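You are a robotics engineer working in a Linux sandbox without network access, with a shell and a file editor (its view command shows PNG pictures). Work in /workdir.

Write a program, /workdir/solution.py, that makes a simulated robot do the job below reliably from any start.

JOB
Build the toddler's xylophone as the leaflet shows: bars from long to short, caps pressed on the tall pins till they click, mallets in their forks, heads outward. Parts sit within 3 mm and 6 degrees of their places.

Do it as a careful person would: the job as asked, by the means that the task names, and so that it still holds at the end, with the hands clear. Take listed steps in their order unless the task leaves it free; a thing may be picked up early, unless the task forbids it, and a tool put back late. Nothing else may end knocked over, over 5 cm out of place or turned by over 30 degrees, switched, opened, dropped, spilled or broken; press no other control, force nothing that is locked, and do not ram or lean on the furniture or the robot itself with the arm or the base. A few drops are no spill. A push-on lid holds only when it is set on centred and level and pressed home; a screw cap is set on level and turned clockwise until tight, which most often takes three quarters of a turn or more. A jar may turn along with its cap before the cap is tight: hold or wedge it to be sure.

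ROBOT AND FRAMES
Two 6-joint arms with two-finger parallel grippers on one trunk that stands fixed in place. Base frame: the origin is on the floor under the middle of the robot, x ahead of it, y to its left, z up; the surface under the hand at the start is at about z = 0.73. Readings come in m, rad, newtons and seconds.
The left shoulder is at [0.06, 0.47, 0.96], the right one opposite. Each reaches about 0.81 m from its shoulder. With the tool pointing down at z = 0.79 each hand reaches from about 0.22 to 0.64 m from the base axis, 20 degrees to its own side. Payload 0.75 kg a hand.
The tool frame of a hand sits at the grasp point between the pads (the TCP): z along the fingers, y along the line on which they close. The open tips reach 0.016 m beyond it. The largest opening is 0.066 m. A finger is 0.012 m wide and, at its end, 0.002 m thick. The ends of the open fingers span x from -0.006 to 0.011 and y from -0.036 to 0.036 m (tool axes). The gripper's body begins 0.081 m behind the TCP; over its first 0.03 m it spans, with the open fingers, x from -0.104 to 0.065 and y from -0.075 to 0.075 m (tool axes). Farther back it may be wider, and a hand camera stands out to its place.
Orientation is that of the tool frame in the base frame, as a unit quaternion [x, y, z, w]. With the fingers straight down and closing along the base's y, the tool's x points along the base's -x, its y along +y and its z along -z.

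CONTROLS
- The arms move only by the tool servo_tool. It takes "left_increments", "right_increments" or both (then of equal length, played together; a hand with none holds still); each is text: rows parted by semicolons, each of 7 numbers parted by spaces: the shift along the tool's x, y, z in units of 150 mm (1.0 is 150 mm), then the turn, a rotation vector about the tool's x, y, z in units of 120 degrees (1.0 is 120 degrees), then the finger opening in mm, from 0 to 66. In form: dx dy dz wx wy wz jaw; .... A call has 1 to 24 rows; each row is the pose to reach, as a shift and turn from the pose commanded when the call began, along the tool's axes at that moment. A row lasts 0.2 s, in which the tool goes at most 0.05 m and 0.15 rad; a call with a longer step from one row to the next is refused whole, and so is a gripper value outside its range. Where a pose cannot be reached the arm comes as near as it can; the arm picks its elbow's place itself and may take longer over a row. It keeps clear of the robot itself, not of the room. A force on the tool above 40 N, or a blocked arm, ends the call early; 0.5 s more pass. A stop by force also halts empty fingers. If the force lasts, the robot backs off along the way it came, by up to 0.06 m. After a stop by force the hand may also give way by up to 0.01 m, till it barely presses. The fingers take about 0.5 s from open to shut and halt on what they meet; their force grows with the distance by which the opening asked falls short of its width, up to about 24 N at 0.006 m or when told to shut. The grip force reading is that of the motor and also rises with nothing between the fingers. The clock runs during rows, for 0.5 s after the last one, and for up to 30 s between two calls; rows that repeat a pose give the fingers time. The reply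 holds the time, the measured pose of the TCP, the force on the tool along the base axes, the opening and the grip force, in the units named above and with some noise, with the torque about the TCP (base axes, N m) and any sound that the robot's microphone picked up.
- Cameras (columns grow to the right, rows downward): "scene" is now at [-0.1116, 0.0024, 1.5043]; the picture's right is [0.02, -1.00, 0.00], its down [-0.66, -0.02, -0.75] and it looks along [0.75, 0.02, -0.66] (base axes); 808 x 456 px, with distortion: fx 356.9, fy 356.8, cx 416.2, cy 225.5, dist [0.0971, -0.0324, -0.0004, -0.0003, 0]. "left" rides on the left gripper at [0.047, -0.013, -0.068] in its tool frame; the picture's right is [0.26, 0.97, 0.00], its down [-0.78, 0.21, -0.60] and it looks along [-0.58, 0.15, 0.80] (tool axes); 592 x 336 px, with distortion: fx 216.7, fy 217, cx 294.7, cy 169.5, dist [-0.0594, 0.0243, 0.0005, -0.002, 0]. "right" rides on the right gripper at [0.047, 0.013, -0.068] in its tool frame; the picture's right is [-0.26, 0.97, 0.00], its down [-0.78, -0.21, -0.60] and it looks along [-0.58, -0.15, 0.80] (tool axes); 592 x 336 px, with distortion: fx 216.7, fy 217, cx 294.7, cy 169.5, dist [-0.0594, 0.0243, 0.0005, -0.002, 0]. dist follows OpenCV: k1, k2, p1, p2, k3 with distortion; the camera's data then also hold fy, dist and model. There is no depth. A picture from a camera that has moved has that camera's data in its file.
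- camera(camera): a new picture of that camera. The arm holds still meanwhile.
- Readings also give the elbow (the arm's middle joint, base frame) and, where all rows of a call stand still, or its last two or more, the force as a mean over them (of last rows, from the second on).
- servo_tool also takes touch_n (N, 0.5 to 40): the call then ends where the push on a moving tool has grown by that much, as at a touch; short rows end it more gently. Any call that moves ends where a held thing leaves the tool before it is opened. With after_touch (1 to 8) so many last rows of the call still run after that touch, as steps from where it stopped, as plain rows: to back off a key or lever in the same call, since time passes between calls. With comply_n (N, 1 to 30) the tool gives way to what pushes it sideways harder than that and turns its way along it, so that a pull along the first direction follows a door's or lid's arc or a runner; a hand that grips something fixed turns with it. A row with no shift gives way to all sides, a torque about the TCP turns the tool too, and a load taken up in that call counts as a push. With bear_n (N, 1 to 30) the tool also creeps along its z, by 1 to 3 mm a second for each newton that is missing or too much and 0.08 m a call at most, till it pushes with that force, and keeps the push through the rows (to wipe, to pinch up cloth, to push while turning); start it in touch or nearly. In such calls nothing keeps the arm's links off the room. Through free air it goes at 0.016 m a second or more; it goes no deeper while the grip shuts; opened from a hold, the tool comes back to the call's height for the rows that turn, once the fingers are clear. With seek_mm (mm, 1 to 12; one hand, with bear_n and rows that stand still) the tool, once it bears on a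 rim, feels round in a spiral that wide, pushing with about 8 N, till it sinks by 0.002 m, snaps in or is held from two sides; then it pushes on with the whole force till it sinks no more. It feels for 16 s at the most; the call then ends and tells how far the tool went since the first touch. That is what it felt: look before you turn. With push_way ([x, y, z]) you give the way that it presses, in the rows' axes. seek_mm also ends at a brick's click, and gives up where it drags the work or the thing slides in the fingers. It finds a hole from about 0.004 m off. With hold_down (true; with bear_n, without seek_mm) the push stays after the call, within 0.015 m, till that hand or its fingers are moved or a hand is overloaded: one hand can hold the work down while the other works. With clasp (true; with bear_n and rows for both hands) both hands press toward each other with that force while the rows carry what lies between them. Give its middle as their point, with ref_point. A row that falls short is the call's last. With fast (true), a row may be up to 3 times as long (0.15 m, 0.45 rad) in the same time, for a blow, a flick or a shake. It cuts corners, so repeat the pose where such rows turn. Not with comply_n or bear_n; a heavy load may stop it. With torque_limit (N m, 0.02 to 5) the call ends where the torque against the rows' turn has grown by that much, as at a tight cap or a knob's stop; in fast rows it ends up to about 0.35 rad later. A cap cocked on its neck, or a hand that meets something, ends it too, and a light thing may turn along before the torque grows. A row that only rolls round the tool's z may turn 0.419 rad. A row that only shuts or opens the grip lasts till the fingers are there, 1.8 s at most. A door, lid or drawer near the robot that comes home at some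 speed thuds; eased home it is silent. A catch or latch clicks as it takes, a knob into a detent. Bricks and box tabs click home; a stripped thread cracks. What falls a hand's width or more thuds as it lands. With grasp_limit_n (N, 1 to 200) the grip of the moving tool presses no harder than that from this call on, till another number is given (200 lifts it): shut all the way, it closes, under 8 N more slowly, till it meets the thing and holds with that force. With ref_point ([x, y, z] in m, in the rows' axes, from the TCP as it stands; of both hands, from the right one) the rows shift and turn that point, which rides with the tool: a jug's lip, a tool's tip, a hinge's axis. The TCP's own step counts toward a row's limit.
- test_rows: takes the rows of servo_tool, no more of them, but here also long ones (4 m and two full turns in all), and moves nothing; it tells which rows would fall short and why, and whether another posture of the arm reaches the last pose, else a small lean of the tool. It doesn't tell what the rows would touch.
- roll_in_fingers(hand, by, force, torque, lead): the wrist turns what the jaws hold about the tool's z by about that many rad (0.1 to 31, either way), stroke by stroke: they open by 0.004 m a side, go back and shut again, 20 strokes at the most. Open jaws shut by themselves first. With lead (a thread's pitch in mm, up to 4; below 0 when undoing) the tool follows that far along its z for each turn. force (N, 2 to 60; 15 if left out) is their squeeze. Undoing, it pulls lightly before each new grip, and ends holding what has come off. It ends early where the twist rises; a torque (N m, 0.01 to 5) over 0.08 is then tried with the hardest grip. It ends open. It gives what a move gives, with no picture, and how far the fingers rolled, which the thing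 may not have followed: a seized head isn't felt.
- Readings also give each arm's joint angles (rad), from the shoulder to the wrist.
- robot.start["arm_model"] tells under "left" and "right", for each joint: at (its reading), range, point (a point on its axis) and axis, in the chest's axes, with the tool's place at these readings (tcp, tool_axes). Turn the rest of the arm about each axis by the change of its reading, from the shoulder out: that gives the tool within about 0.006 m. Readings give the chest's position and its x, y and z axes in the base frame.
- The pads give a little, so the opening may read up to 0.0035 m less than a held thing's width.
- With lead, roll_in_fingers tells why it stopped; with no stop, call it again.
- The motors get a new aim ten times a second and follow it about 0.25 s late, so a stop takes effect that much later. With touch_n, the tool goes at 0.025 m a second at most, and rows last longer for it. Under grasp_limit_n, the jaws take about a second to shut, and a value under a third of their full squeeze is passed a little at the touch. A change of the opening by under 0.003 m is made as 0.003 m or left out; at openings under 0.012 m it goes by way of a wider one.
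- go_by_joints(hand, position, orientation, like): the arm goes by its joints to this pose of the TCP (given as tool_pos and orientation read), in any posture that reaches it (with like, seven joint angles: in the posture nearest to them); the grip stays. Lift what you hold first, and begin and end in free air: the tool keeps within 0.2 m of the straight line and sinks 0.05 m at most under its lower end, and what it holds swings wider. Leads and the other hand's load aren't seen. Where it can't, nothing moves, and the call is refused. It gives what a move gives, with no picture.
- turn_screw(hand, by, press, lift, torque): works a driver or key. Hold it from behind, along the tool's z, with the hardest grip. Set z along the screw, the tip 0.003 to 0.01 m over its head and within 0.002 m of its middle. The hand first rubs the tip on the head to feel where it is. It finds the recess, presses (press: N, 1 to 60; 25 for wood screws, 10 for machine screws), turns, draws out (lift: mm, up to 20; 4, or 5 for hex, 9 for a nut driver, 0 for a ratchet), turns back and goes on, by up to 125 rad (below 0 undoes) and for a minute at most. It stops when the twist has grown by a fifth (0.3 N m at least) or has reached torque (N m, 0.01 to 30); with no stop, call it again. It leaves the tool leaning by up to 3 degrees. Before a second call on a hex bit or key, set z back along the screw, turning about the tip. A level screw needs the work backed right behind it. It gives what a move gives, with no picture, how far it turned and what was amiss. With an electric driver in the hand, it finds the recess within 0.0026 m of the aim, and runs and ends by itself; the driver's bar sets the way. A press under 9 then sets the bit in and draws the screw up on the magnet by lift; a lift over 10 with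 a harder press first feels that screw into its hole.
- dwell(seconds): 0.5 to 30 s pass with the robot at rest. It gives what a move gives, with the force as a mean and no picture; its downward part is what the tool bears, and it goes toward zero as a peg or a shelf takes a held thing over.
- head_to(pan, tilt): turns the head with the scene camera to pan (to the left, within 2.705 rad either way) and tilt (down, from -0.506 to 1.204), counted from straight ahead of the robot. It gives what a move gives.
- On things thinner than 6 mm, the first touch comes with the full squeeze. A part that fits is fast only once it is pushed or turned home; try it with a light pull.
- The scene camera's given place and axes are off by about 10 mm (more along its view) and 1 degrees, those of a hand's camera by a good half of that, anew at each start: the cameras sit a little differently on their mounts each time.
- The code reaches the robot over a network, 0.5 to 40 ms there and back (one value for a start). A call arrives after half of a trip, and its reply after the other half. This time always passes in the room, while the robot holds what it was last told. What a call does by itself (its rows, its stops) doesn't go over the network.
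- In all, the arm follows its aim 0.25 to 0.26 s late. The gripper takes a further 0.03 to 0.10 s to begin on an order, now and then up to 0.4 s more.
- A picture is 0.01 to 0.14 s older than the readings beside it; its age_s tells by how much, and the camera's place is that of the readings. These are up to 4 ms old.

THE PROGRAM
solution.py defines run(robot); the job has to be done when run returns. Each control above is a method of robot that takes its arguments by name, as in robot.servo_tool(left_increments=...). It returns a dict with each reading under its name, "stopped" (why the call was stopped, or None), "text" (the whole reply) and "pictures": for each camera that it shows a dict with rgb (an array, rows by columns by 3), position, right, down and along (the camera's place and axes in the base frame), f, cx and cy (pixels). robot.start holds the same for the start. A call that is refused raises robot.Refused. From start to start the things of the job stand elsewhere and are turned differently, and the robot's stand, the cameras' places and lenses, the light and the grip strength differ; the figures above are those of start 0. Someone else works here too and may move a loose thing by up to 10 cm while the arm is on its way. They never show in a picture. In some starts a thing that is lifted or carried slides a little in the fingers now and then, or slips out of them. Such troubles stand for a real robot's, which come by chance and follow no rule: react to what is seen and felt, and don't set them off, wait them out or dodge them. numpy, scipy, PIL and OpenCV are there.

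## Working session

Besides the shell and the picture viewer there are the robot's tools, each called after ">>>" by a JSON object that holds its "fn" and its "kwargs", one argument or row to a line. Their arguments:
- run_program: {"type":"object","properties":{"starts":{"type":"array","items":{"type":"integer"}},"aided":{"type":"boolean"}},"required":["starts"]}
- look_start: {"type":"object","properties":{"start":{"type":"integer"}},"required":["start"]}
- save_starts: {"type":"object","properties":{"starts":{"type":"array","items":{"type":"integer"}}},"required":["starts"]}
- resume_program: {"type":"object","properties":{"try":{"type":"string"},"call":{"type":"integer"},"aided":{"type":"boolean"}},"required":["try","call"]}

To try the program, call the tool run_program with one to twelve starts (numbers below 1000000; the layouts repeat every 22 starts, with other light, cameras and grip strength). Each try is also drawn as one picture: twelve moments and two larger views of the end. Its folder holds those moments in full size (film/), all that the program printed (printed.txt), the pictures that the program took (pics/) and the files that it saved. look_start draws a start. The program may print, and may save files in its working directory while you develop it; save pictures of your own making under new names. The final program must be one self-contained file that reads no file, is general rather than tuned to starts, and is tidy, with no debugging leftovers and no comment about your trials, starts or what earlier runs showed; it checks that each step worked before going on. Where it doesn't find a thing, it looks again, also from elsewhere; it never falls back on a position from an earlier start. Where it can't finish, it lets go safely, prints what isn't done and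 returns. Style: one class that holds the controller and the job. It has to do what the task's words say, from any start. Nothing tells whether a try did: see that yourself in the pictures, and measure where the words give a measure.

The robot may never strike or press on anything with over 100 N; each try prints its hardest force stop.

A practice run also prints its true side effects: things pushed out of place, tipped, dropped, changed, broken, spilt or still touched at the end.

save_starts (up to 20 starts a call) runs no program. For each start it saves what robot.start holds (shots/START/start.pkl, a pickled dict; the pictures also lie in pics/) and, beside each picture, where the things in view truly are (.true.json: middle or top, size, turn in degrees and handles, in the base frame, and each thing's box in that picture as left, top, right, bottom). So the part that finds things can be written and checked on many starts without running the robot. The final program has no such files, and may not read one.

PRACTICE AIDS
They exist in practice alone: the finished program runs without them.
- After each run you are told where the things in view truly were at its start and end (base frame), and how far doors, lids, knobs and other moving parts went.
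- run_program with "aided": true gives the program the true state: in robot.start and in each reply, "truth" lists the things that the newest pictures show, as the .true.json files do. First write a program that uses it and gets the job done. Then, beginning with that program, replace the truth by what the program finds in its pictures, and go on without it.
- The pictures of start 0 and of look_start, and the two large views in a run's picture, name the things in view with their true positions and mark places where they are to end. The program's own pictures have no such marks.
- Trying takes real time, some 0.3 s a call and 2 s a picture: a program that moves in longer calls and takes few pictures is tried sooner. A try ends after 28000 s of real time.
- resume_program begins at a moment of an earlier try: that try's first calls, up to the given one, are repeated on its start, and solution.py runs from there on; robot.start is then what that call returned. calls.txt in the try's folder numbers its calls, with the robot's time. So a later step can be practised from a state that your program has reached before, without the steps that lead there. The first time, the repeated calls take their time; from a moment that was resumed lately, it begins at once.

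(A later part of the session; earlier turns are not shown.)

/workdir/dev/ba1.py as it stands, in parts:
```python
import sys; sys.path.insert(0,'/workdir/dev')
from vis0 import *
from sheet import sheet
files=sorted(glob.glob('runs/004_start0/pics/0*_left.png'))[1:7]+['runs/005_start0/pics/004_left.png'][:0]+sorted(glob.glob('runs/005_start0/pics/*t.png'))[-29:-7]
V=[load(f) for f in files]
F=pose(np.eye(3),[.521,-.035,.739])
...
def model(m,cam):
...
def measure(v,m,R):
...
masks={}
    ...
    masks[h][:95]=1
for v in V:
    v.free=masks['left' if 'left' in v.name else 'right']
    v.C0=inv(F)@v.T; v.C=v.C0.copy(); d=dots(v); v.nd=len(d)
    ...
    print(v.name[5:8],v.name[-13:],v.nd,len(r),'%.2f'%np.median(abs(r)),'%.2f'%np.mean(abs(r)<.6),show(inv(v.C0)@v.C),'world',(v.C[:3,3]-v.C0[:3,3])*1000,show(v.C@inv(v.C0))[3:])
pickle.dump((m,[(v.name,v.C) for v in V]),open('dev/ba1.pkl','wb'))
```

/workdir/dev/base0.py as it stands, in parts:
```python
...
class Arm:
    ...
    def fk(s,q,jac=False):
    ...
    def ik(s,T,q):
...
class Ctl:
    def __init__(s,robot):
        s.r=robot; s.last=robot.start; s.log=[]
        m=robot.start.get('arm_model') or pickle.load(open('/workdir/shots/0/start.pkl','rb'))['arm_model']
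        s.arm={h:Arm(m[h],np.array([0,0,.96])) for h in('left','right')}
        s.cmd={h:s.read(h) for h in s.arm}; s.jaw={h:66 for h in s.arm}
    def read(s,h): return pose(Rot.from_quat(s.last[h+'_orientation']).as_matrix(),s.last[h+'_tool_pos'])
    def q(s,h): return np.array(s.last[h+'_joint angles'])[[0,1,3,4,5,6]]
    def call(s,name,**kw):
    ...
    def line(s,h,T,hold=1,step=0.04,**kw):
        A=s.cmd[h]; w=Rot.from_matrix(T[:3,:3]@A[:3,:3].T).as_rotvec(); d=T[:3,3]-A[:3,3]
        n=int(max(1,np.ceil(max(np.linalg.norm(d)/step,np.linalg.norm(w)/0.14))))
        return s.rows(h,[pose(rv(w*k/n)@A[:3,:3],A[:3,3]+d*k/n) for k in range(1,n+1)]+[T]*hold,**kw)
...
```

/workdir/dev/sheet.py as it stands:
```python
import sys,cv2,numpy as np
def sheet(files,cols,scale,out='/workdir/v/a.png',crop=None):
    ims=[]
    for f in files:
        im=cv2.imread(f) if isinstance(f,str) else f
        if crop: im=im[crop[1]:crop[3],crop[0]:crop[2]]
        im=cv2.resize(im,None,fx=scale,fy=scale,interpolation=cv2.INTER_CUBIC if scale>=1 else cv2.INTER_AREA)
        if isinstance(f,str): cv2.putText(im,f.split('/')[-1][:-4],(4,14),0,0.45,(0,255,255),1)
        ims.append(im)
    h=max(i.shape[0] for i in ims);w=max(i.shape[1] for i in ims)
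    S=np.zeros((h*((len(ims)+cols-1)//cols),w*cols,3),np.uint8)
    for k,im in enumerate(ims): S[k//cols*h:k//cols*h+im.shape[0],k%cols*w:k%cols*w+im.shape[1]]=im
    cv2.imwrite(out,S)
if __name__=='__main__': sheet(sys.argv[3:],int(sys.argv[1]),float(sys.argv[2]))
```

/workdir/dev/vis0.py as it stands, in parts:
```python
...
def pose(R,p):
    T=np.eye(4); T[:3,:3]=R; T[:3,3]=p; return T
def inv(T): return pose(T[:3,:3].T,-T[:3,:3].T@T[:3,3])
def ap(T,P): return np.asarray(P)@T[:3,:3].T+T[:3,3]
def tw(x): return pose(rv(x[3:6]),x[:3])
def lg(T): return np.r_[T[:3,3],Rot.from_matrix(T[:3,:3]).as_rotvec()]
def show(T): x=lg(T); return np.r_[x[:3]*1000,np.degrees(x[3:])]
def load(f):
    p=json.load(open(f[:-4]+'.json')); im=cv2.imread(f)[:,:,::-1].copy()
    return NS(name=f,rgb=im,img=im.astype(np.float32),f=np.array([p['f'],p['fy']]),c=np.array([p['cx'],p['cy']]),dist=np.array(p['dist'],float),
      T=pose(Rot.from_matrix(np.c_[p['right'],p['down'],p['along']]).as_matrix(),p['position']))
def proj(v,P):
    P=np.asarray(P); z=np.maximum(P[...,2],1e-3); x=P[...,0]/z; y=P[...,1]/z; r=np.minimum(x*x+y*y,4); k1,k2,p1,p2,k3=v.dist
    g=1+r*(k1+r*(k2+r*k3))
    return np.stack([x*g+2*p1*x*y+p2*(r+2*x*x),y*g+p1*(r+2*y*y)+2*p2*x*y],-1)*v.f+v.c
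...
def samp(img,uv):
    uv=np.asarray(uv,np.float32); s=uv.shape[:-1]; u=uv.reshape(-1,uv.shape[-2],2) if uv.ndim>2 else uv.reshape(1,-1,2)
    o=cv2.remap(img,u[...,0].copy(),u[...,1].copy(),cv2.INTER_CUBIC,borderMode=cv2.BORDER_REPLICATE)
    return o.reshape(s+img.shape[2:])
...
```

```bash
cd /workdir; cat > dev/a3.py <<'EOF'
import sys; sys.path.insert(0,'/workdir/dev')
src=open('dev/ba1.py').read()
exec(src[:src.index('for v in V:\n    v.free')])
from base0 import Arm
m,Cs=pickle.load(open('dev/ba1.pkl','rb')); Cs=dict(Cs)
st=pickle.load(open('shots/0/start.pkl','rb'))
arms={h:Arm(st['arm_model'][h],np.array([0,0,.96])) for h in('left','right')}
recs=[]
for run in('004','005'):
    L=pickle.load(open(f'runs/{run}_start0/log.pkl','rb')); fs=[f for f in sorted(glob.glob(f'runs/{run}_start0/pics/*.png')) if '000_' not in f]; k=0
    for nm,kw,r,cmd,t in L:
        if nm!='camera': last=r; continue
        f=fs[k];k+=1;h=kw['camera']
        if h=='scene': continue
        recs.append(NS(f=f,h=h,q=np.array(last[h+'_joint angles'])[[0,1,3,4,5,6]],cmd=cmd[h],T=pose(Rot.from_quat(last[h+'_orientation']).as_matrix(),last[h+'_tool_pos'])))
E=None
seq=[r for r in recs if '005_start' in r.f][:41]
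v0=load(seq[-1].f); E=Cs[seq[-1].f]@inv(inv(F)@v0.T)
for r in seq:
    v=load(r.f); v.free=masks['left']; v.C=E@inv(F)@v.T
    for R in(4,2,1.5):
        i,U,n=measure(v,m,R); P=model(m,None)[0][i]
        f=lambda x:np.r_[((proj(v,ap(inv(v.C@tw(x)),P))-U)*n).sum(1)]
        v.C=v.C@tw(least_squares(f,np.zeros(6),loss='cauchy',f_scale=R/4).x)
    Cs[r.f]=v.C
for r in recs:
    r.cam=load(r.f).T; r.C=F@Cs[r.f] if r.f in Cs else None
pickle.dump(recs,open('dev/recs.pkl','wb'))
EOF
python3 dev/a3.py; cat > dev/a4.py <<'EOF'
import sys; sys.path.insert(0,'/workdir/dev')
from vis0 import *
from base0 import Arm
np.set_printoptions(precision=1)
recs=pickle.load(open('dev/recs.pkl','rb'))
st=pickle.load(open('shots/0/start.pkl','rb'))
arms={h:Arm(st['arm_model'][h],np.array([0,0,.96])) for h in('left','right')}
seq=[r for r in recs if '005_start' in r.f][:41]
for h in arms:
    a=arms[h]
    rs=[r for r in recs if r.h==h and r.C is not None and r not in seq[1:]] if 0 else [r for r in recs if r.h==h and r.C is not None and all(r is not s for s in seq[1:])]
    M=inv(rs[0].T)@rs[0].cam
    for r in rs+seq*(h=='left'): r.qq=a.ik(r.cam@inv(M),r.q)[0]
    def pred(r,x):
        T,J=a.fk(r.qq,True)
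        # gravity lever about each joint of a mass at the tool
        g=-J[2]
        return tw(np.r_[x[18:21],0,0,0])@a.fk(r.qq+x[:6]+x[12:18]*g)@M@tw(x[6:12])
    for name,sg in(('offsets+mount',1e-6),('+gravity',.05)):
        sig=np.r_[[.04]*6,[.005]*3,[.01]*3,[sg]*6,[.005]*3]
        f=lambda x:np.r_[np.concatenate([lg(inv(pred(r,x))@r.C)/np.r_[[.0005]*3,[.003]*3] for r in rs]),x/sig]
        x=least_squares(f,np.zeros(21)).x
        e=np.array([show(inv(pred(r,x))@r.C) for r in rs])
        print(h,name,'rms',np.round(e.std(0),2),'\n dq',np.degrees(x[:6]),'mount',x[6:9]*1000,np.degrees(x[9:12]),'grav',x[12:18]*1000,'base',x[18:]*1000)
    if h=='left':
        for r in seq[::2]:
            qt=a.ik(tw(np.r_[-x[18:21],0,0,0])@r.C@inv(M@tw(x[6:12])),r.q)[0]; qc=a.ik(r.cmd,r.q)[0]
            if r is seq[0]: d0=qt-r.qq; qc0=qc
            print('cmd',1000*(qc-qc0)[:2],'read-cmd',1000*(r.qq-qc),'true-read',1000*(qt-r.qq-d0),'tcp',1000*((r.C@inv(M@tw(x[6:12])))[:3,3]-(pred(r,x)@inv(M@tw(x[6:12])))[:3,3]))
EOF
python3 dev/a4.py
```

```text
left offsets+mount rms [0.3 0.7 0.5 0.2 0.1 0.1] 
 dq [-1.3 -0.3  0.6  4.4  0.   0. ] mount [ 3.9  0.6 -8.2] [ 0.3  0.  -0. ] grav [-0.  0.  0. -0.  0.  0.] base [ 6.6  2.  -5.1]
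left +gravity rms [0.3 0.7 0.5 0.2 0.1 0.1] 
 dq [-1.3 -0.4  0.6  4.4  0.   0. ] mount [ 3.9  0.7 -8.1] [ 0.1 -0.  -0.1] grav [ -0.    1.2   1.7 -31.8 -12.3   0. ] base [ 6.6  2.2 -6.4]
cmd [0. 0.] read-cmd [ 2.8 -8.3 -6.9  2.8  2.2 -1.2] true-read [0. 0. 0. 0. 0. 0.] tcp [0.6 0.2 0.3]
cmd [ 4. -6.] read-cmd [-1.2 -1.7 -4.6  4.5 -5.  -2.8] true-read [ 0.2 -0.3  0.3  0.1  0.3 -0.3] tcp [0.5 0.2 0.4]
cmd [  8. -12.] read-cmd [-5.2  3.8 -5.4  9.5 -3.1 -6.9] true-read [ 0.5 -0.   0.  -0.5  0.7  0.4] tcp [0.4 0.1 0.3]
cmd [ 12. -18.] read-cmd [-4.  10.  -9.8 -0.4 -0.8 -3.4] true-read [ 0.3 -0.3 -0.1  0.3  1.1 -0.8] tcp [0.4 0.2 0.4]
cmd [ 16. -24.] read-cmd [ -7.4  15.9 -12.3   7.8  -2.2  -9.8] true-read [ 0.7 -0.9  1.7 -1.9  0.3  1.6] tcp [0.2 0.3 0.4]
cmd [ 16. -24.] read-cmd [-1.4 15.1 -7.7  6.5 -1.6  1.2] true-read [ 0.8 -0.8  1.3 -1.2  0.4  1.3] tcp [0.2 0.2 0.4]
cmd [ 12. -18.] read-cmd [ 2.6  8.8 -1.8  5.5  2.9  3.5] true-read [ 0.7 -0.9  1.6 -1.4  0.1  1.1] tcp [0.2 0.2 0.4]
cmd [  8. -12.] read-cmd [6.2 2.7 3.3 5.  2.  3.9] true-read [ 0.9 -1.2  1.9 -1.9 -0.   1.6] tcp [0.2 0.2 0.5]
cmd [ 4. -6.] read-cmd [ 6.2 -3.9  1.7 14.6  4.4 -3.4] true-read [ 0.9 -0.1  0.6 -1.2  0.7  1. ] tcp [0.2 0.1 0.2]
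cmd [-0.  0.] read-cmd [ 6.8 -6.2  0.4 12.1  8.  -4.2] true-read [ 0.3 -0.1  0.2 -0.2  0.2  0.3] tcp [0.5 0.2 0.3]
cmd [-4.  6.] read-cmd [ 8.6 -7.3  3.2  6.5  1.3  5.1] true-read [-0.1 -1.2  1.7  0.5 -1.  -0.7] tcp [0.4 0.4 0.4]
cmd [-8. 12.] read-cmd [ 7.7 -7.5  4.9 11.5  1.9  5.7] true-read [ 0.1 -0.4  0.6  0.6  0.  -0.7] tcp [0.5 0.3 0.3]
cmd [-12.  18.] read-cmd [ 8.4 -6.1 -0.8 15.   7.4 -2. ] true-read [-0.6  0.5 -0.3  2.1 -0.2 -2.5] tcp [ 0.7  0.4 -0. ]
cmd [-16.  24.] read-cmd [ 5.2 -6.8  1.6  9.2 -6.9 -0.5] true-read [-0.  -0.3  0.2  2.6 -0.1 -2.1] tcp [0.4 0.2 0.3]
cmd [-20.  30.] read-cmd [ 7.9 -8.7  3.6 11.1 -2.5  3.2] true-read [-0.5  0.3 -0.6  3.7 -0.1 -3.5] tcp [0.6 0.2 0.1]
cmd [-20.  30.] read-cmd [ 7.1 -0.8 -3.4  5.9  5.5 -2. ] true-read [-0.7 -0.  -0.2  4.6 -0.4 -4.2] tcp [0.6 0.4 0.1]
cmd [-16.  24.] read-cmd [ 2.7  4.8 -8.7  6.7 -5.9 -2.2] true-read [-0.5  0.5 -1.   4.5  0.1 -4. ] tcp [0.6 0.2 0.1]
cmd [-12.  18.] read-cmd [ -1.1  11.  -14.8   7.5   2.2  -8.3] true-read [-0.4 -0.2  0.2  2.2  0.1 -2.3] tcp [0.6 0.4 0.2]
cmd [-8. 12.] read-cmd [ -5.1  15.9 -11.7   7.9  -5.3  -3.7] true-read [ 0.1  0.7 -1.8  3.4  2.  -3.6] tcp [0.5 0.1 0.2]
cmd [-4.  6.] read-cmd [ -5.4  21.6 -13.9   6.3   0.9  -7.1] true-read [-0.1 -0.1 -0.4  1.4  0.6 -2. ] tcp [0.6 0.2 0.4]
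cmd [-2.  3.] read-cmd [ -3.1  19.3 -12.4   9.    4.5  -6.9] true-read [-0.3 -0.  -0.8  1.7  1.1 -2.9] tcp [0.6 0.3 0.4]
right offsets+mount rms [0.3 1.1 0.5 0.3 0.1 0.1] 
 dq [ 0.6 -0.3  0.4 -1.1  0.1 -2.7] mount [3.3 3.  3. ] [-0.   0.1 -0.2] grav [ 0.  0.  0. -0.  0.  0.] base [ 9.3  0.8 -5.3]
right +gravity rms [0.3 1.2 0.4 0.3 0.1 0.1] 
 dq [ 0.6 -1.   0.8 -1.1  0.1 -2.7] mount [3.2 3.2 2.9] [-0.1  0.1 -0.2] grav [  0.   15.9 -17.3  -7.2   7.7   0. ] base [10.   1.2 -6.5]
```

```bash
cd /workdir; cat > dev/a5.py <<'EOF'
import sys; sys.path.insert(0,'/workdir/dev')
from vis0 import *
from base0 import Arm
np.set_printoptions(precision=1)
recs=pickle.load(open('dev/recs.pkl','rb'))
st=pickle.load(open('shots/0/start.pkl','rb'))
a=Arm(st['arm_model']['left'],np.array([0,0,.96]))
seq=[r for r in recs if '005_start' in r.f][:41]
M=inv(seq[0].T)@seq[0].cam
for r in seq:
    qq=a.ik(r.cam@inv(M),r.q)[0]; qc=a.ik(r.cmd,r.q)[0]
    if r is seq[0]: qc0=qc
    print('cmd',1000*(qc-qc0),'read',1000*(qq-qc0),'tcp-cmd',1000*(r.T[:3,3]-r.cmd[:3,3]))
EOF
python3 dev/a5.py
```

```text
cmd [0. 0. 0. 0. 0. 0.] read [ 2.9 -8.8 -5.6  0.6  4.3  2.6] tcp-cmd [ 0.4 -2.7  6.9]
cmd [ 2. -3.  3.  5.  5.  5.] read [ 2.9 -8.2 -5.6  0.5  4.9  9. ] tcp-cmd [ 2.2 -2.8  6.4]
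cmd [ 4. -6.  6. 10. 10. 10.] read [ 2.9 -8.3  2.8 12.3  7.2 11. ] tcp-cmd [ 1.  -1.2  2.3]
cmd [ 6. -9.  9. 15. 15. 15.] read [ 3.1 -9.   4.  19.1 16.8 11.6] tcp-cmd [1.6 0.4 1.3]
cmd [  8. -12.  12.  20.  20.  20.] read [ 3.  -8.8  7.9 27.4 19.  16.8] tcp-cmd [ 1.6  1.1 -1.1]
cmd [ 10. -15.  15.  25.  25.  25.] read [ 5.2 -8.4  8.6 27.6 28.9 23.5] tcp-cmd [ 2.   1.9 -2.2]
cmd [ 12. -18.  18.  30.  30.  30.] read [ 8.1 -8.6  9.5 27.6 31.4 30.2] tcp-cmd [ 2.5  1.1 -2.4]
cmd [ 14. -21.  21.  35.  35.  35.] read [ 8.3 -8.5  8.8 41.8 43.  29.5] tcp-cmd [ 2.3  2.3 -4.1]
cmd [ 16. -24.  24.  40.  40.  40.] read [ 8.7 -8.7 13.  45.8 40.  33.8] tcp-cmd [ 2.8  2.  -5.8]
cmd [ 18. -27.  27.  45.  45.  45.] read [14.7 -9.1 13.9 48.  52.6 43.8] tcp-cmd [ 1.5  1.6 -6.5]
cmd [ 16. -24.  24.  40.  40.  40.] read [14.8 -9.4 17.5 44.6 40.6 44.8] tcp-cmd [-0.3  0.3 -6.7]
cmd [ 14. -21.  21.  35.  35.  35.] read [15.  -9.1 16.8 44.7 37.6 45. ] tcp-cmd [-2.   0.1 -6.1]
cmd [ 12. -18.  18.  30.  30.  30.] read [14.7 -9.8 17.5 33.5 35.1 37.1] tcp-cmd [-2.4  0.5 -5.1]
cmd [ 10. -15.  15.  25.  25.  25.] read [14.4 -9.5 16.5 33.8 33.7 27.1] tcp-cmd [-4.1  0.5 -4.6]
cmd [  8. -12.  12.  20.  20.  20.] read [14.3 -9.8 16.6 22.9 24.2 27.6] tcp-cmd [-4.4 -0.6 -3. ]
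cmd [ 6. -9.  9. 15. 15. 15.] read [ 13.2 -10.7  16.7  22.2  17.1  22. ] tcp-cmd [-5.3 -1.3 -2.4]
cmd [ 4. -6.  6. 10. 10. 10.] read [ 10.4 -10.4   9.1  22.5  16.5  10.3] tcp-cmd [-4.6 -1.7  0.2]
cmd [ 2. -3.  3.  5.  5.  5.] read [10.2 -9.5  6.6 10.1  9.9  7.6] tcp-cmd [-4.4 -2.8  2.1]
cmd [-0.  0. -0.  0.  0. -0.] read [ 6.9 -6.8  1.7  9.9 10.1 -0.4] tcp-cmd [-4.1 -1.7  2.1]
cmd [-2.  3. -3. -5. -5. -5.] read [ 6.6 -5.2  0.4  2.5  3.2 -0.3] tcp-cmd [-4.8 -2.4  2.7]
cmd [ -4.   6.  -6. -10. -10. -10.] read [ 4.7 -1.8 -1.5 -5.8 -6.6 -1. ] tcp-cmd [-4.4 -2.8  2.8]
cmd [ -6.   9.  -9. -15. -15. -15.] read [ 2.7 -0.4 -3.3 -6.  -8.1 -6.3] tcp-cmd [-5.1 -2.5  2.7]
cmd [ -8.  12. -12. -20. -20. -20.] read [ -0.2   4.   -5.8 -10.8 -16.  -10.4] tcp-cmd [-5.  -2.3  1.8]
cmd [-10.  15. -15. -25. -25. -25.] read [ -2.    4.6  -5.5 -15.2 -22.9 -13.7] tcp-cmd [-5.6 -2.4  2.1]
cmd [-12.  18. -18. -30. -30. -30.] read [ -3.5  11.3 -17.5 -17.4 -20.5 -28. ] tcp-cmd [-4.6 -2.8  2.2]
cmd [-14.  21. -21. -35. -35. -35.] read [ -7.5  12.9 -18.2 -24.3 -31.4 -31.7] tcp-cmd [-4.  -2.8  2.8]
cmd [-16.  24. -24. -40. -40. -40.] read [-10.7  16.7 -21.  -33.4 -44.8 -36.4] tcp-cmd [-2.9 -3.8  3.1]
cmd [-18.  27. -27. -45. -45. -45.] read [-12.2  20.2 -23.9 -34.3 -41.1 -42.8] tcp-cmd [-3.9 -2.   2.4]
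cmd [-20.  30. -30. -50. -50. -50.] read [-12.1  20.8 -25.  -41.5 -50.4 -42.6] tcp-cmd [-4.3 -3.7  3.2]
cmd [-22.  33. -33. -55. -55. -55.] read [-13.   28.8 -31.5 -48.8 -48.7 -46. ] tcp-cmd [-4.6 -3.4  1.5]
cmd [-20.  30. -30. -50. -50. -50.] read [-12.9  28.6 -32.  -46.7 -42.5 -47.8] tcp-cmd [-2.9 -2.4  1.1]
cmd [-18.  27. -27. -45. -45. -45.] read [-13.   28.5 -32.1 -46.6 -42.9 -39.7] tcp-cmd [-1.  -2.8  0.9]
cmd [-16.  24. -24. -40. -40. -40.] read [-13.2  28.3 -31.3 -35.8 -43.9 -38. ] tcp-cmd [-0.5 -3.5 -0.2]
cmd [-14.  21. -21. -35. -35. -35.] read [-13.4  27.7 -29.9 -26.2 -34.7 -37. ] tcp-cmd [-0.2 -2.2 -1.5]
cmd [-12.  18. -18. -30. -30. -30.] read [-13.   28.5 -31.4 -24.9 -25.8 -34.2] tcp-cmd [ 1.2 -0.7 -2.2]
cmd [-10.  15. -15. -25. -25. -25.] read [-13.   28.  -26.4 -26.4 -24.7 -20.3] tcp-cmd [ 2.5  0.3 -3.6]
cmd [ -8.  12. -12. -20. -20. -20.] read [-13.   27.3 -22.3 -14.5 -23.3 -19.8] tcp-cmd [ 2.1  0.7 -6.1]
cmd [ -6.   9.  -9. -15. -15. -15.] read [-12.9  27.8 -19.6 -10.2 -20.9 -18.9] tcp-cmd [ 2.8  1.5 -7.5]
cmd [ -4.   6.  -6. -10. -10. -10.] read [ -9.3  27.  -18.5  -6.   -7.  -13.2] tcp-cmd [ 2.   2.3 -8.7]
cmd [-2.  3. -3. -5. -5. -5.] read [ -7.6  23.2 -15.6   3.9  -2.6 -11.5] tcp-cmd [ 1.9  1.8 -8.6]
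cmd [-2.  3. -3. -5. -5. -5.] read [ -5.   21.8 -14.    1.7   1.5  -8. ] tcp-cmd [ 0.7  1.7 -8. ]
```

```bash
cd /workdir; cat > dev/a6.py <<'EOF'
import sys; sys.path.insert(0,'/workdir/dev')
from vis0 import *
from sheet import sheet
m,Cs=pickle.load(open('dev/ba1.pkl','rb'))
V=[]
for f,C in Cs: v=load(f); v.C=C; V.append(v)
masks={}
for h in('left','right'):
    st=np.array([v.img.mean(-1) for v in V if h in v.name]); masks[h]=1-cv2.dilate((np.percentile(st,35,axis=0)<45).astype(np.uint8),np.ones((9,9))).astype(np.float32); masks[h][:95]=1
L=160*np.array([1,2**(-1/12),2**(-2/12),2**(-2.5/12),2**(-3.5/12),2**(-4.5/12),2**(-5.5/12),2**(-.5)])/1000
def patch(v,P0,up,w,h0,h1,res):
    "picture on the plane through P0 that holds `up` and faces the camera"
    d=v.C[:3,3]-P0; s=np.cross(up,d); s/=np.linalg.norm(s)
    A,B=np.meshgrid(np.arange(-w,w,res),np.arange(h1,h0,-res))
    uv=proj(v,ap(inv(v.C),P0+A[...,None]*s+B[...,None]*up)).astype(np.float32)
    return cv2.remap(v.rgb[:,:,::-1].copy(),uv[...,0].copy(),uv[...,1].copy(),cv2.INTER_CUBIC)
if __name__=='__main__':
  rows=[]
  for sgn in(1,-1):
    for k in (0,2,3,6,7):
        P=np.array([m['xd']+sgn*.276*L[k]*1.003,(3.5-k)*m['pitch'],m['zf']]); c=[]
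        for v in V:
            d=v.C[:3,3]-P; u=proj(v,ap(inv(v.C),[P,P+[0,0,.028]]))
            if (u<5).any() or (u>[586,330]).any() or samp(masks['left' if 'left' in v.name else 'right'],u).min()<.5: continue
            el=np.arctan2(d[2],np.hypot(*d[:2])); z=ap(inv(v.C),P)[2]
            c.append((z/np.cos(el)**.7,v,np.degrees(np.arctan2(d[1],d[0]))))
        c.sort(key=lambda t:t[0]); ims=[]
        for _,v,az in c[:4]:
            im=patch(v,P,np.array([0,0,1.]),.007,-.004,.030,.0001)
            for z in range(0,30,5): cv2.line(im,(0,300-10*z),(8,300-10*z),(0,255,0),1)
            for y in range(0,340,12): im[y:y+3,70]=(0,0,255)
            cv2.putText(im,'%d %d az%d'%(sgn,k,az),(12,14),0,.4,(0,255,255),1); ims.append(im)
        while len(ims)<4: ims.append(ims[0]*0)
        rows+=ims
  sheet(rows,14,.9)
EOF
python3 dev/a6.py
```

```text
(no output)
```

View /workdir/v/a.png

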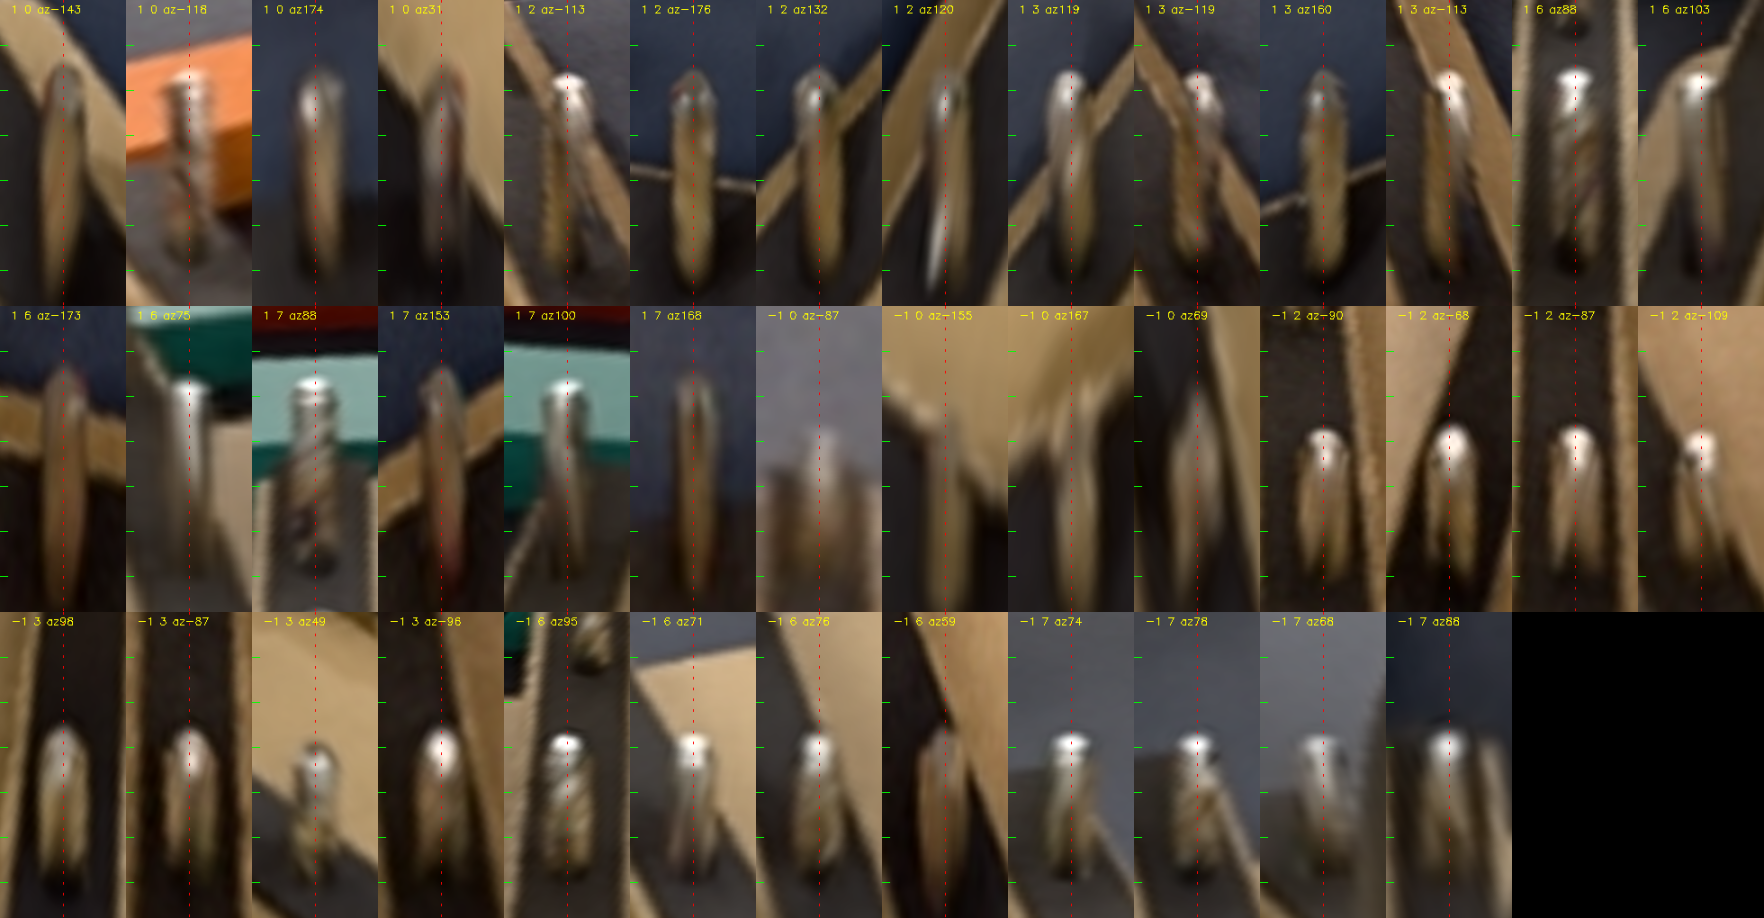

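```bash
cd /workdir; cat > dev/a7.py <<'EOF'
import sys; sys.path.insert(0,'/workdir/dev')
from a6 import *
def plane(v,P0,a,b,ra,rb,res=.0002,grid=.01):
    A,B=np.meshgrid(np.arange(*ra,res),np.arange(rb[1],rb[0],-res))
    uv=proj(v,ap(inv(v.C),P0+A[...,None]*np.array(a)+B[...,None]*np.array(b))).astype(np.float32)
    im=cv2.remap(v.rgb[:,:,::-1].copy(),uv[...,0].copy(),uv[...,1].copy(),cv2.INTER_CUBIC)
    for x in np.arange(np.ceil(ra[0]/grid),ra[1]/grid)*grid:
        i=int(round((x-ra[0])/res)); im[::5,min(i,im.shape[1]-1)]=(0,255,0); cv2.putText(im,'%d'%round(x*1000),(i+2,10),0,.35,(0,255,255),1)
    for x in np.arange(np.ceil(rb[0]/grid),rb[1]/grid)*grid:
        i=int(round((rb[1]-x)/res)); im[min(i,im.shape[0]-1),::5]=(0,255,0); cv2.putText(im,'%d'%round(x*1000),(0,i-2),0,.35,(0,255,255),1)
    return im
G={v.name.split('/')[1][:3]+v.name.split('/')[-1][:3]:v for v in V}
if __name__=='__main__':
    ims=[]
    for n in ('005128','004009','005113'):
        print(G[n].C[:3,3]); ims.append(plane(G[n],np.array([0,0,.010]),[0,-1,0],[1,0,0],(-.18,.18),(-.105,-.045)))
    print(G['004013'].C[:3,3],G['004020'].C[:3,3],G['005145'].C[:3,3])
    ims.append(plane(G['004020'],np.array([0,0,.0155]),[0,-1,0],[1,0,0],(-.2,.16),(.12,.18)))
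    ims.append(plane(G['004013'],np.array([0,0,.0155]),[0,-1,0],[1,0,0],(-.2,.16),(.12,.18)))
    sheet(ims,1,1)
EOF
python3 dev/a7.py
```

```text
[-0.01 -0.12  0.17]
[0.01 0.11 0.19]
[-0.07  0.17  0.21]
[0.07 0.11 0.18] [0.14 0.2  0.19] [-0.08 -0.13  0.19]
```

View /workdir/v/a.png

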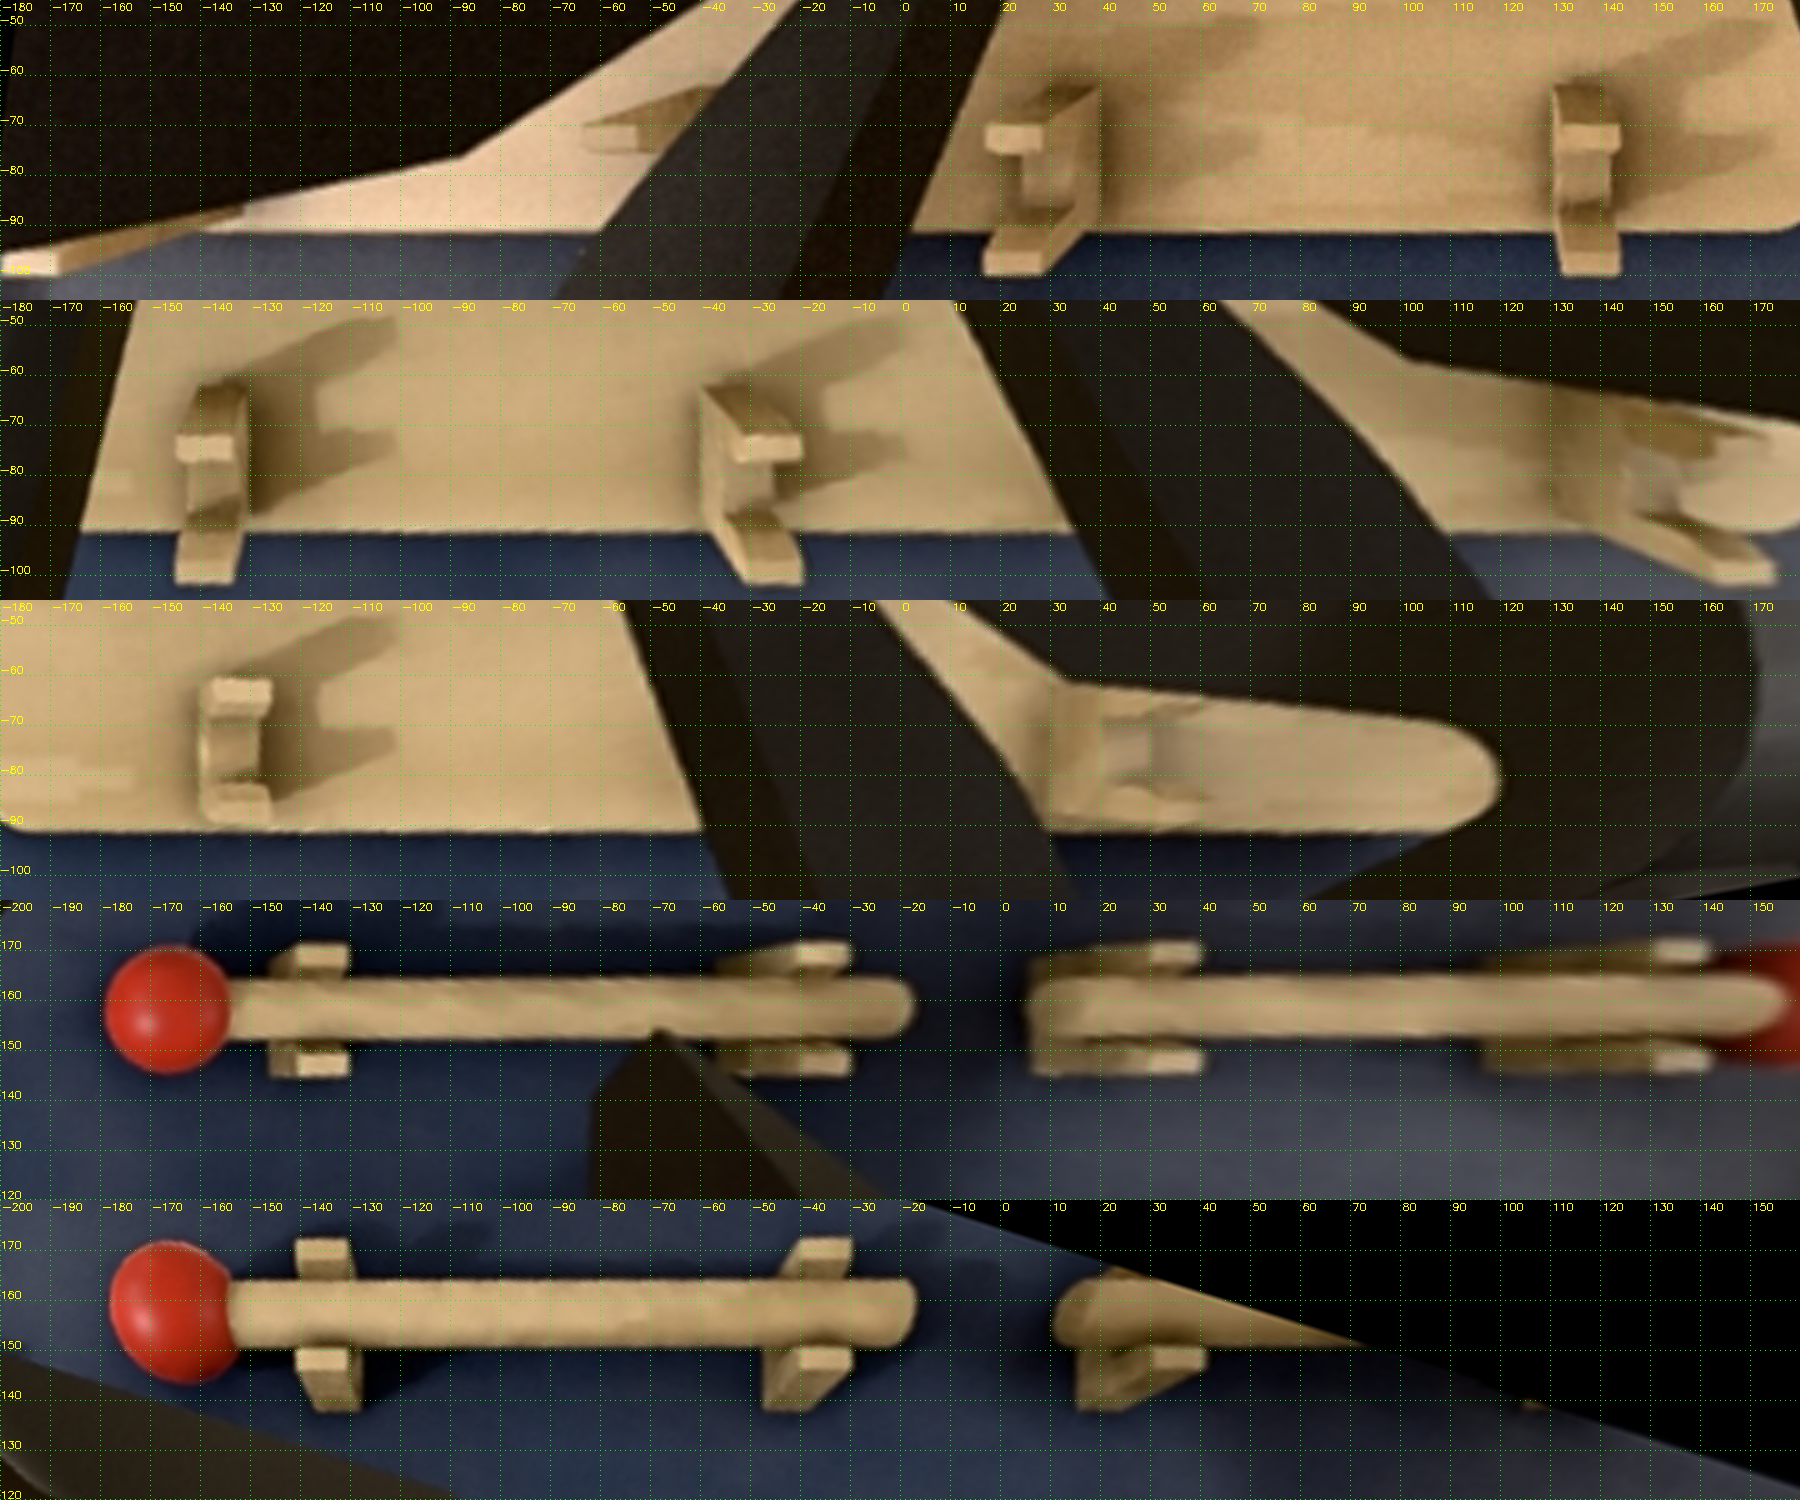

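```bash
cd /workdir; cat > dev/a8.py <<'EOF'
import sys; sys.path.insert(0,'/workdir/dev')
from a7 import *
t=np.radians(15)
ims=[]
for n in ('005145','005153','005149'):
  ims.append(plane(G[n],np.array([.205,0,-.005]),[0,-1,0],[np.sin(t),0,np.cos(t)],(0.02,.18),(0,.11),res=.00027,grid=.05))
ims.append(plane(G['005098'],np.array([0,0,.009]),[0,-1,0],[1,0,0],(-.27,-.2),(-.02,.07),res=.00022))
ims.append(plane(G['005145'],np.array([0,0,.009]),[1,0,0],[0,1,0],(-.01,.17),(-.32,-.21),res=.0003))
ims.append(plane(G['005126'],np.array([0,0,.009]),[1,0,0],[0,1,0],(-.01,.17),(-.32,-.21),res=.0003))
sheet(ims,3,1)
EOF
python3 dev/a8.py
```

```text
(no output)
```

View /workdir/v/a.png

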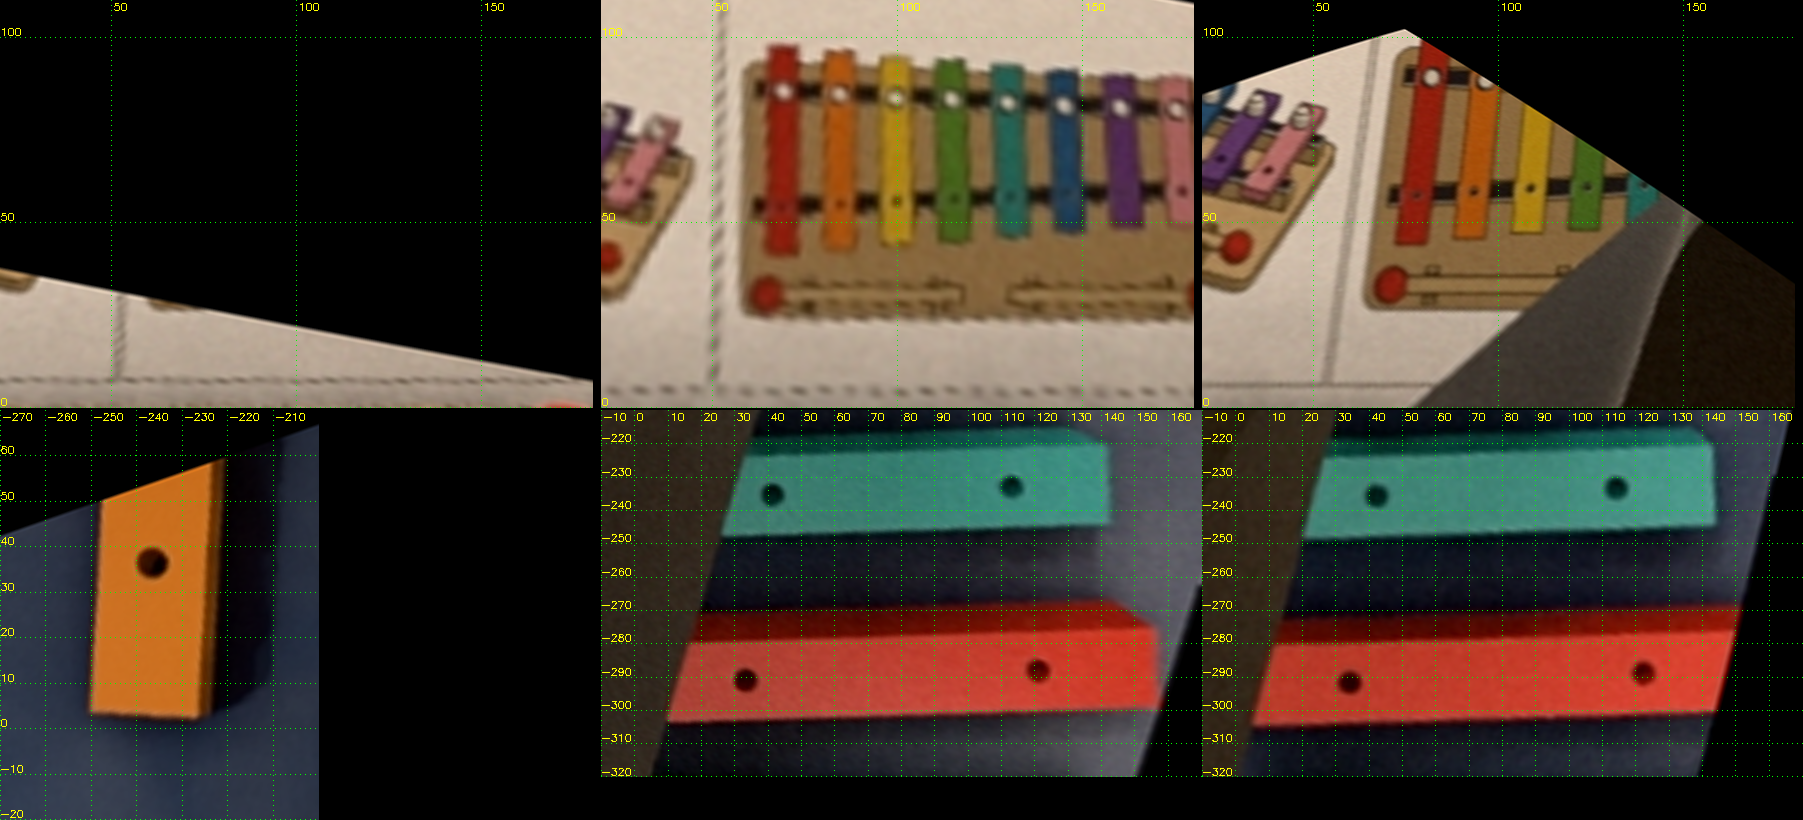

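```bash
cd /workdir; cat > dev/fing.py <<'EOF'
import sys; sys.path.insert(0,'/workdir/dev')
from vis0 import *
from sheet import sheet
def camM(h):
    s=1 if h=='left' else -1
    st=pickle.load(open('shots/0/start.pkl','rb'))
    return None
V=[]
def tool(r,h): return pose(Rot.from_quat(r[h+'_orientation']).as_matrix(),r[h+'_tool_pos'])
for i in range(22):
    st=pickle.load(open(f'shots/{i}/start.pkl','rb'))
    for h in('left','right'):
        v=load(f'shots/{i}/pics/000_{h}.png'); v.M0=inv(tool(st,h))@v.T; v.jaw=st[h+'_grip_width']; v.key=(i,h); V.append(v)
for h in('left','right'):
    a=np.array([show(v.M0) for v in V if v.key[1]==h]); print(h,a.mean(0),a.std(0))
L=pickle.load(open('runs/005_start0/log.pkl','rb')); jw=[l[2]['right_grip_width'] for l in L if l[0]=='servo_tool'][-7:]; print(jw)
for f,j in zip(sorted(glob.glob('runs/005_start0/pics/*right.png'))[-7:],jw):
    v=load(f); v.M0=V[1].M0; v.jaw=j; v.key=(0,'right'); V.append(v)
for f in('004_start0/pics/026_left','004_start0/pics/022_left','005_start0/pics/139_right','005_start0/pics/107_left'):
    v=load('runs/'+f+'.png'); h=f.split('_')[-1]; v.M0=V[h=='right'].M0; v.jaw=.066; v.key=(0,h); V.append(v)
if __name__=='__main__':
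    ims=[]
    for v in(V[-3],V[-2],V[46]):
        M=v.M0@tw(np.r_[[3.9,.6,-8.2] if v.key[1]=='left' else [3.3,3,3],0,0,0]/1000)
        im=cv2.resize((255*(v.rgb[:,:,::-1]/255.)**.55).astype(np.uint8),None,fx=3,fy=3,interpolation=cv2.INTER_CUBIC)
        for s in(1,-1):
            for x in(-.012,-.006,.006,.012,.018):
                for z in(.016,.006,-.004,-.014,-.024):
                    u=(proj(v,ap(inv(M),[x,s*v.jaw/2,z]))+.5)*3-.5
                    cv2.circle(im,tuple(np.round(u).astype(int)),3,(0,255,0) if abs(x)==.006 else (0,0,255),-1)
        ims.append(im[220:780,200:1600])
    sheet(ims,1,1)
EOF
python3 dev/fing.py
```

```text
left [ 47.61 -12.99 -67.91 -31.15 -23.96  72.41] [1.01 1.09 0.14 0.05 0.07 0.07]
right [ 47.31  12.78 -67.44 -25.7  -33.38 100.81] [0.73 0.81 0.25 0.06 0.09 0.06]
[0.0499, 0.04, 0.0299, 0.0239, 0.0161, 0.008, 0.0]
```

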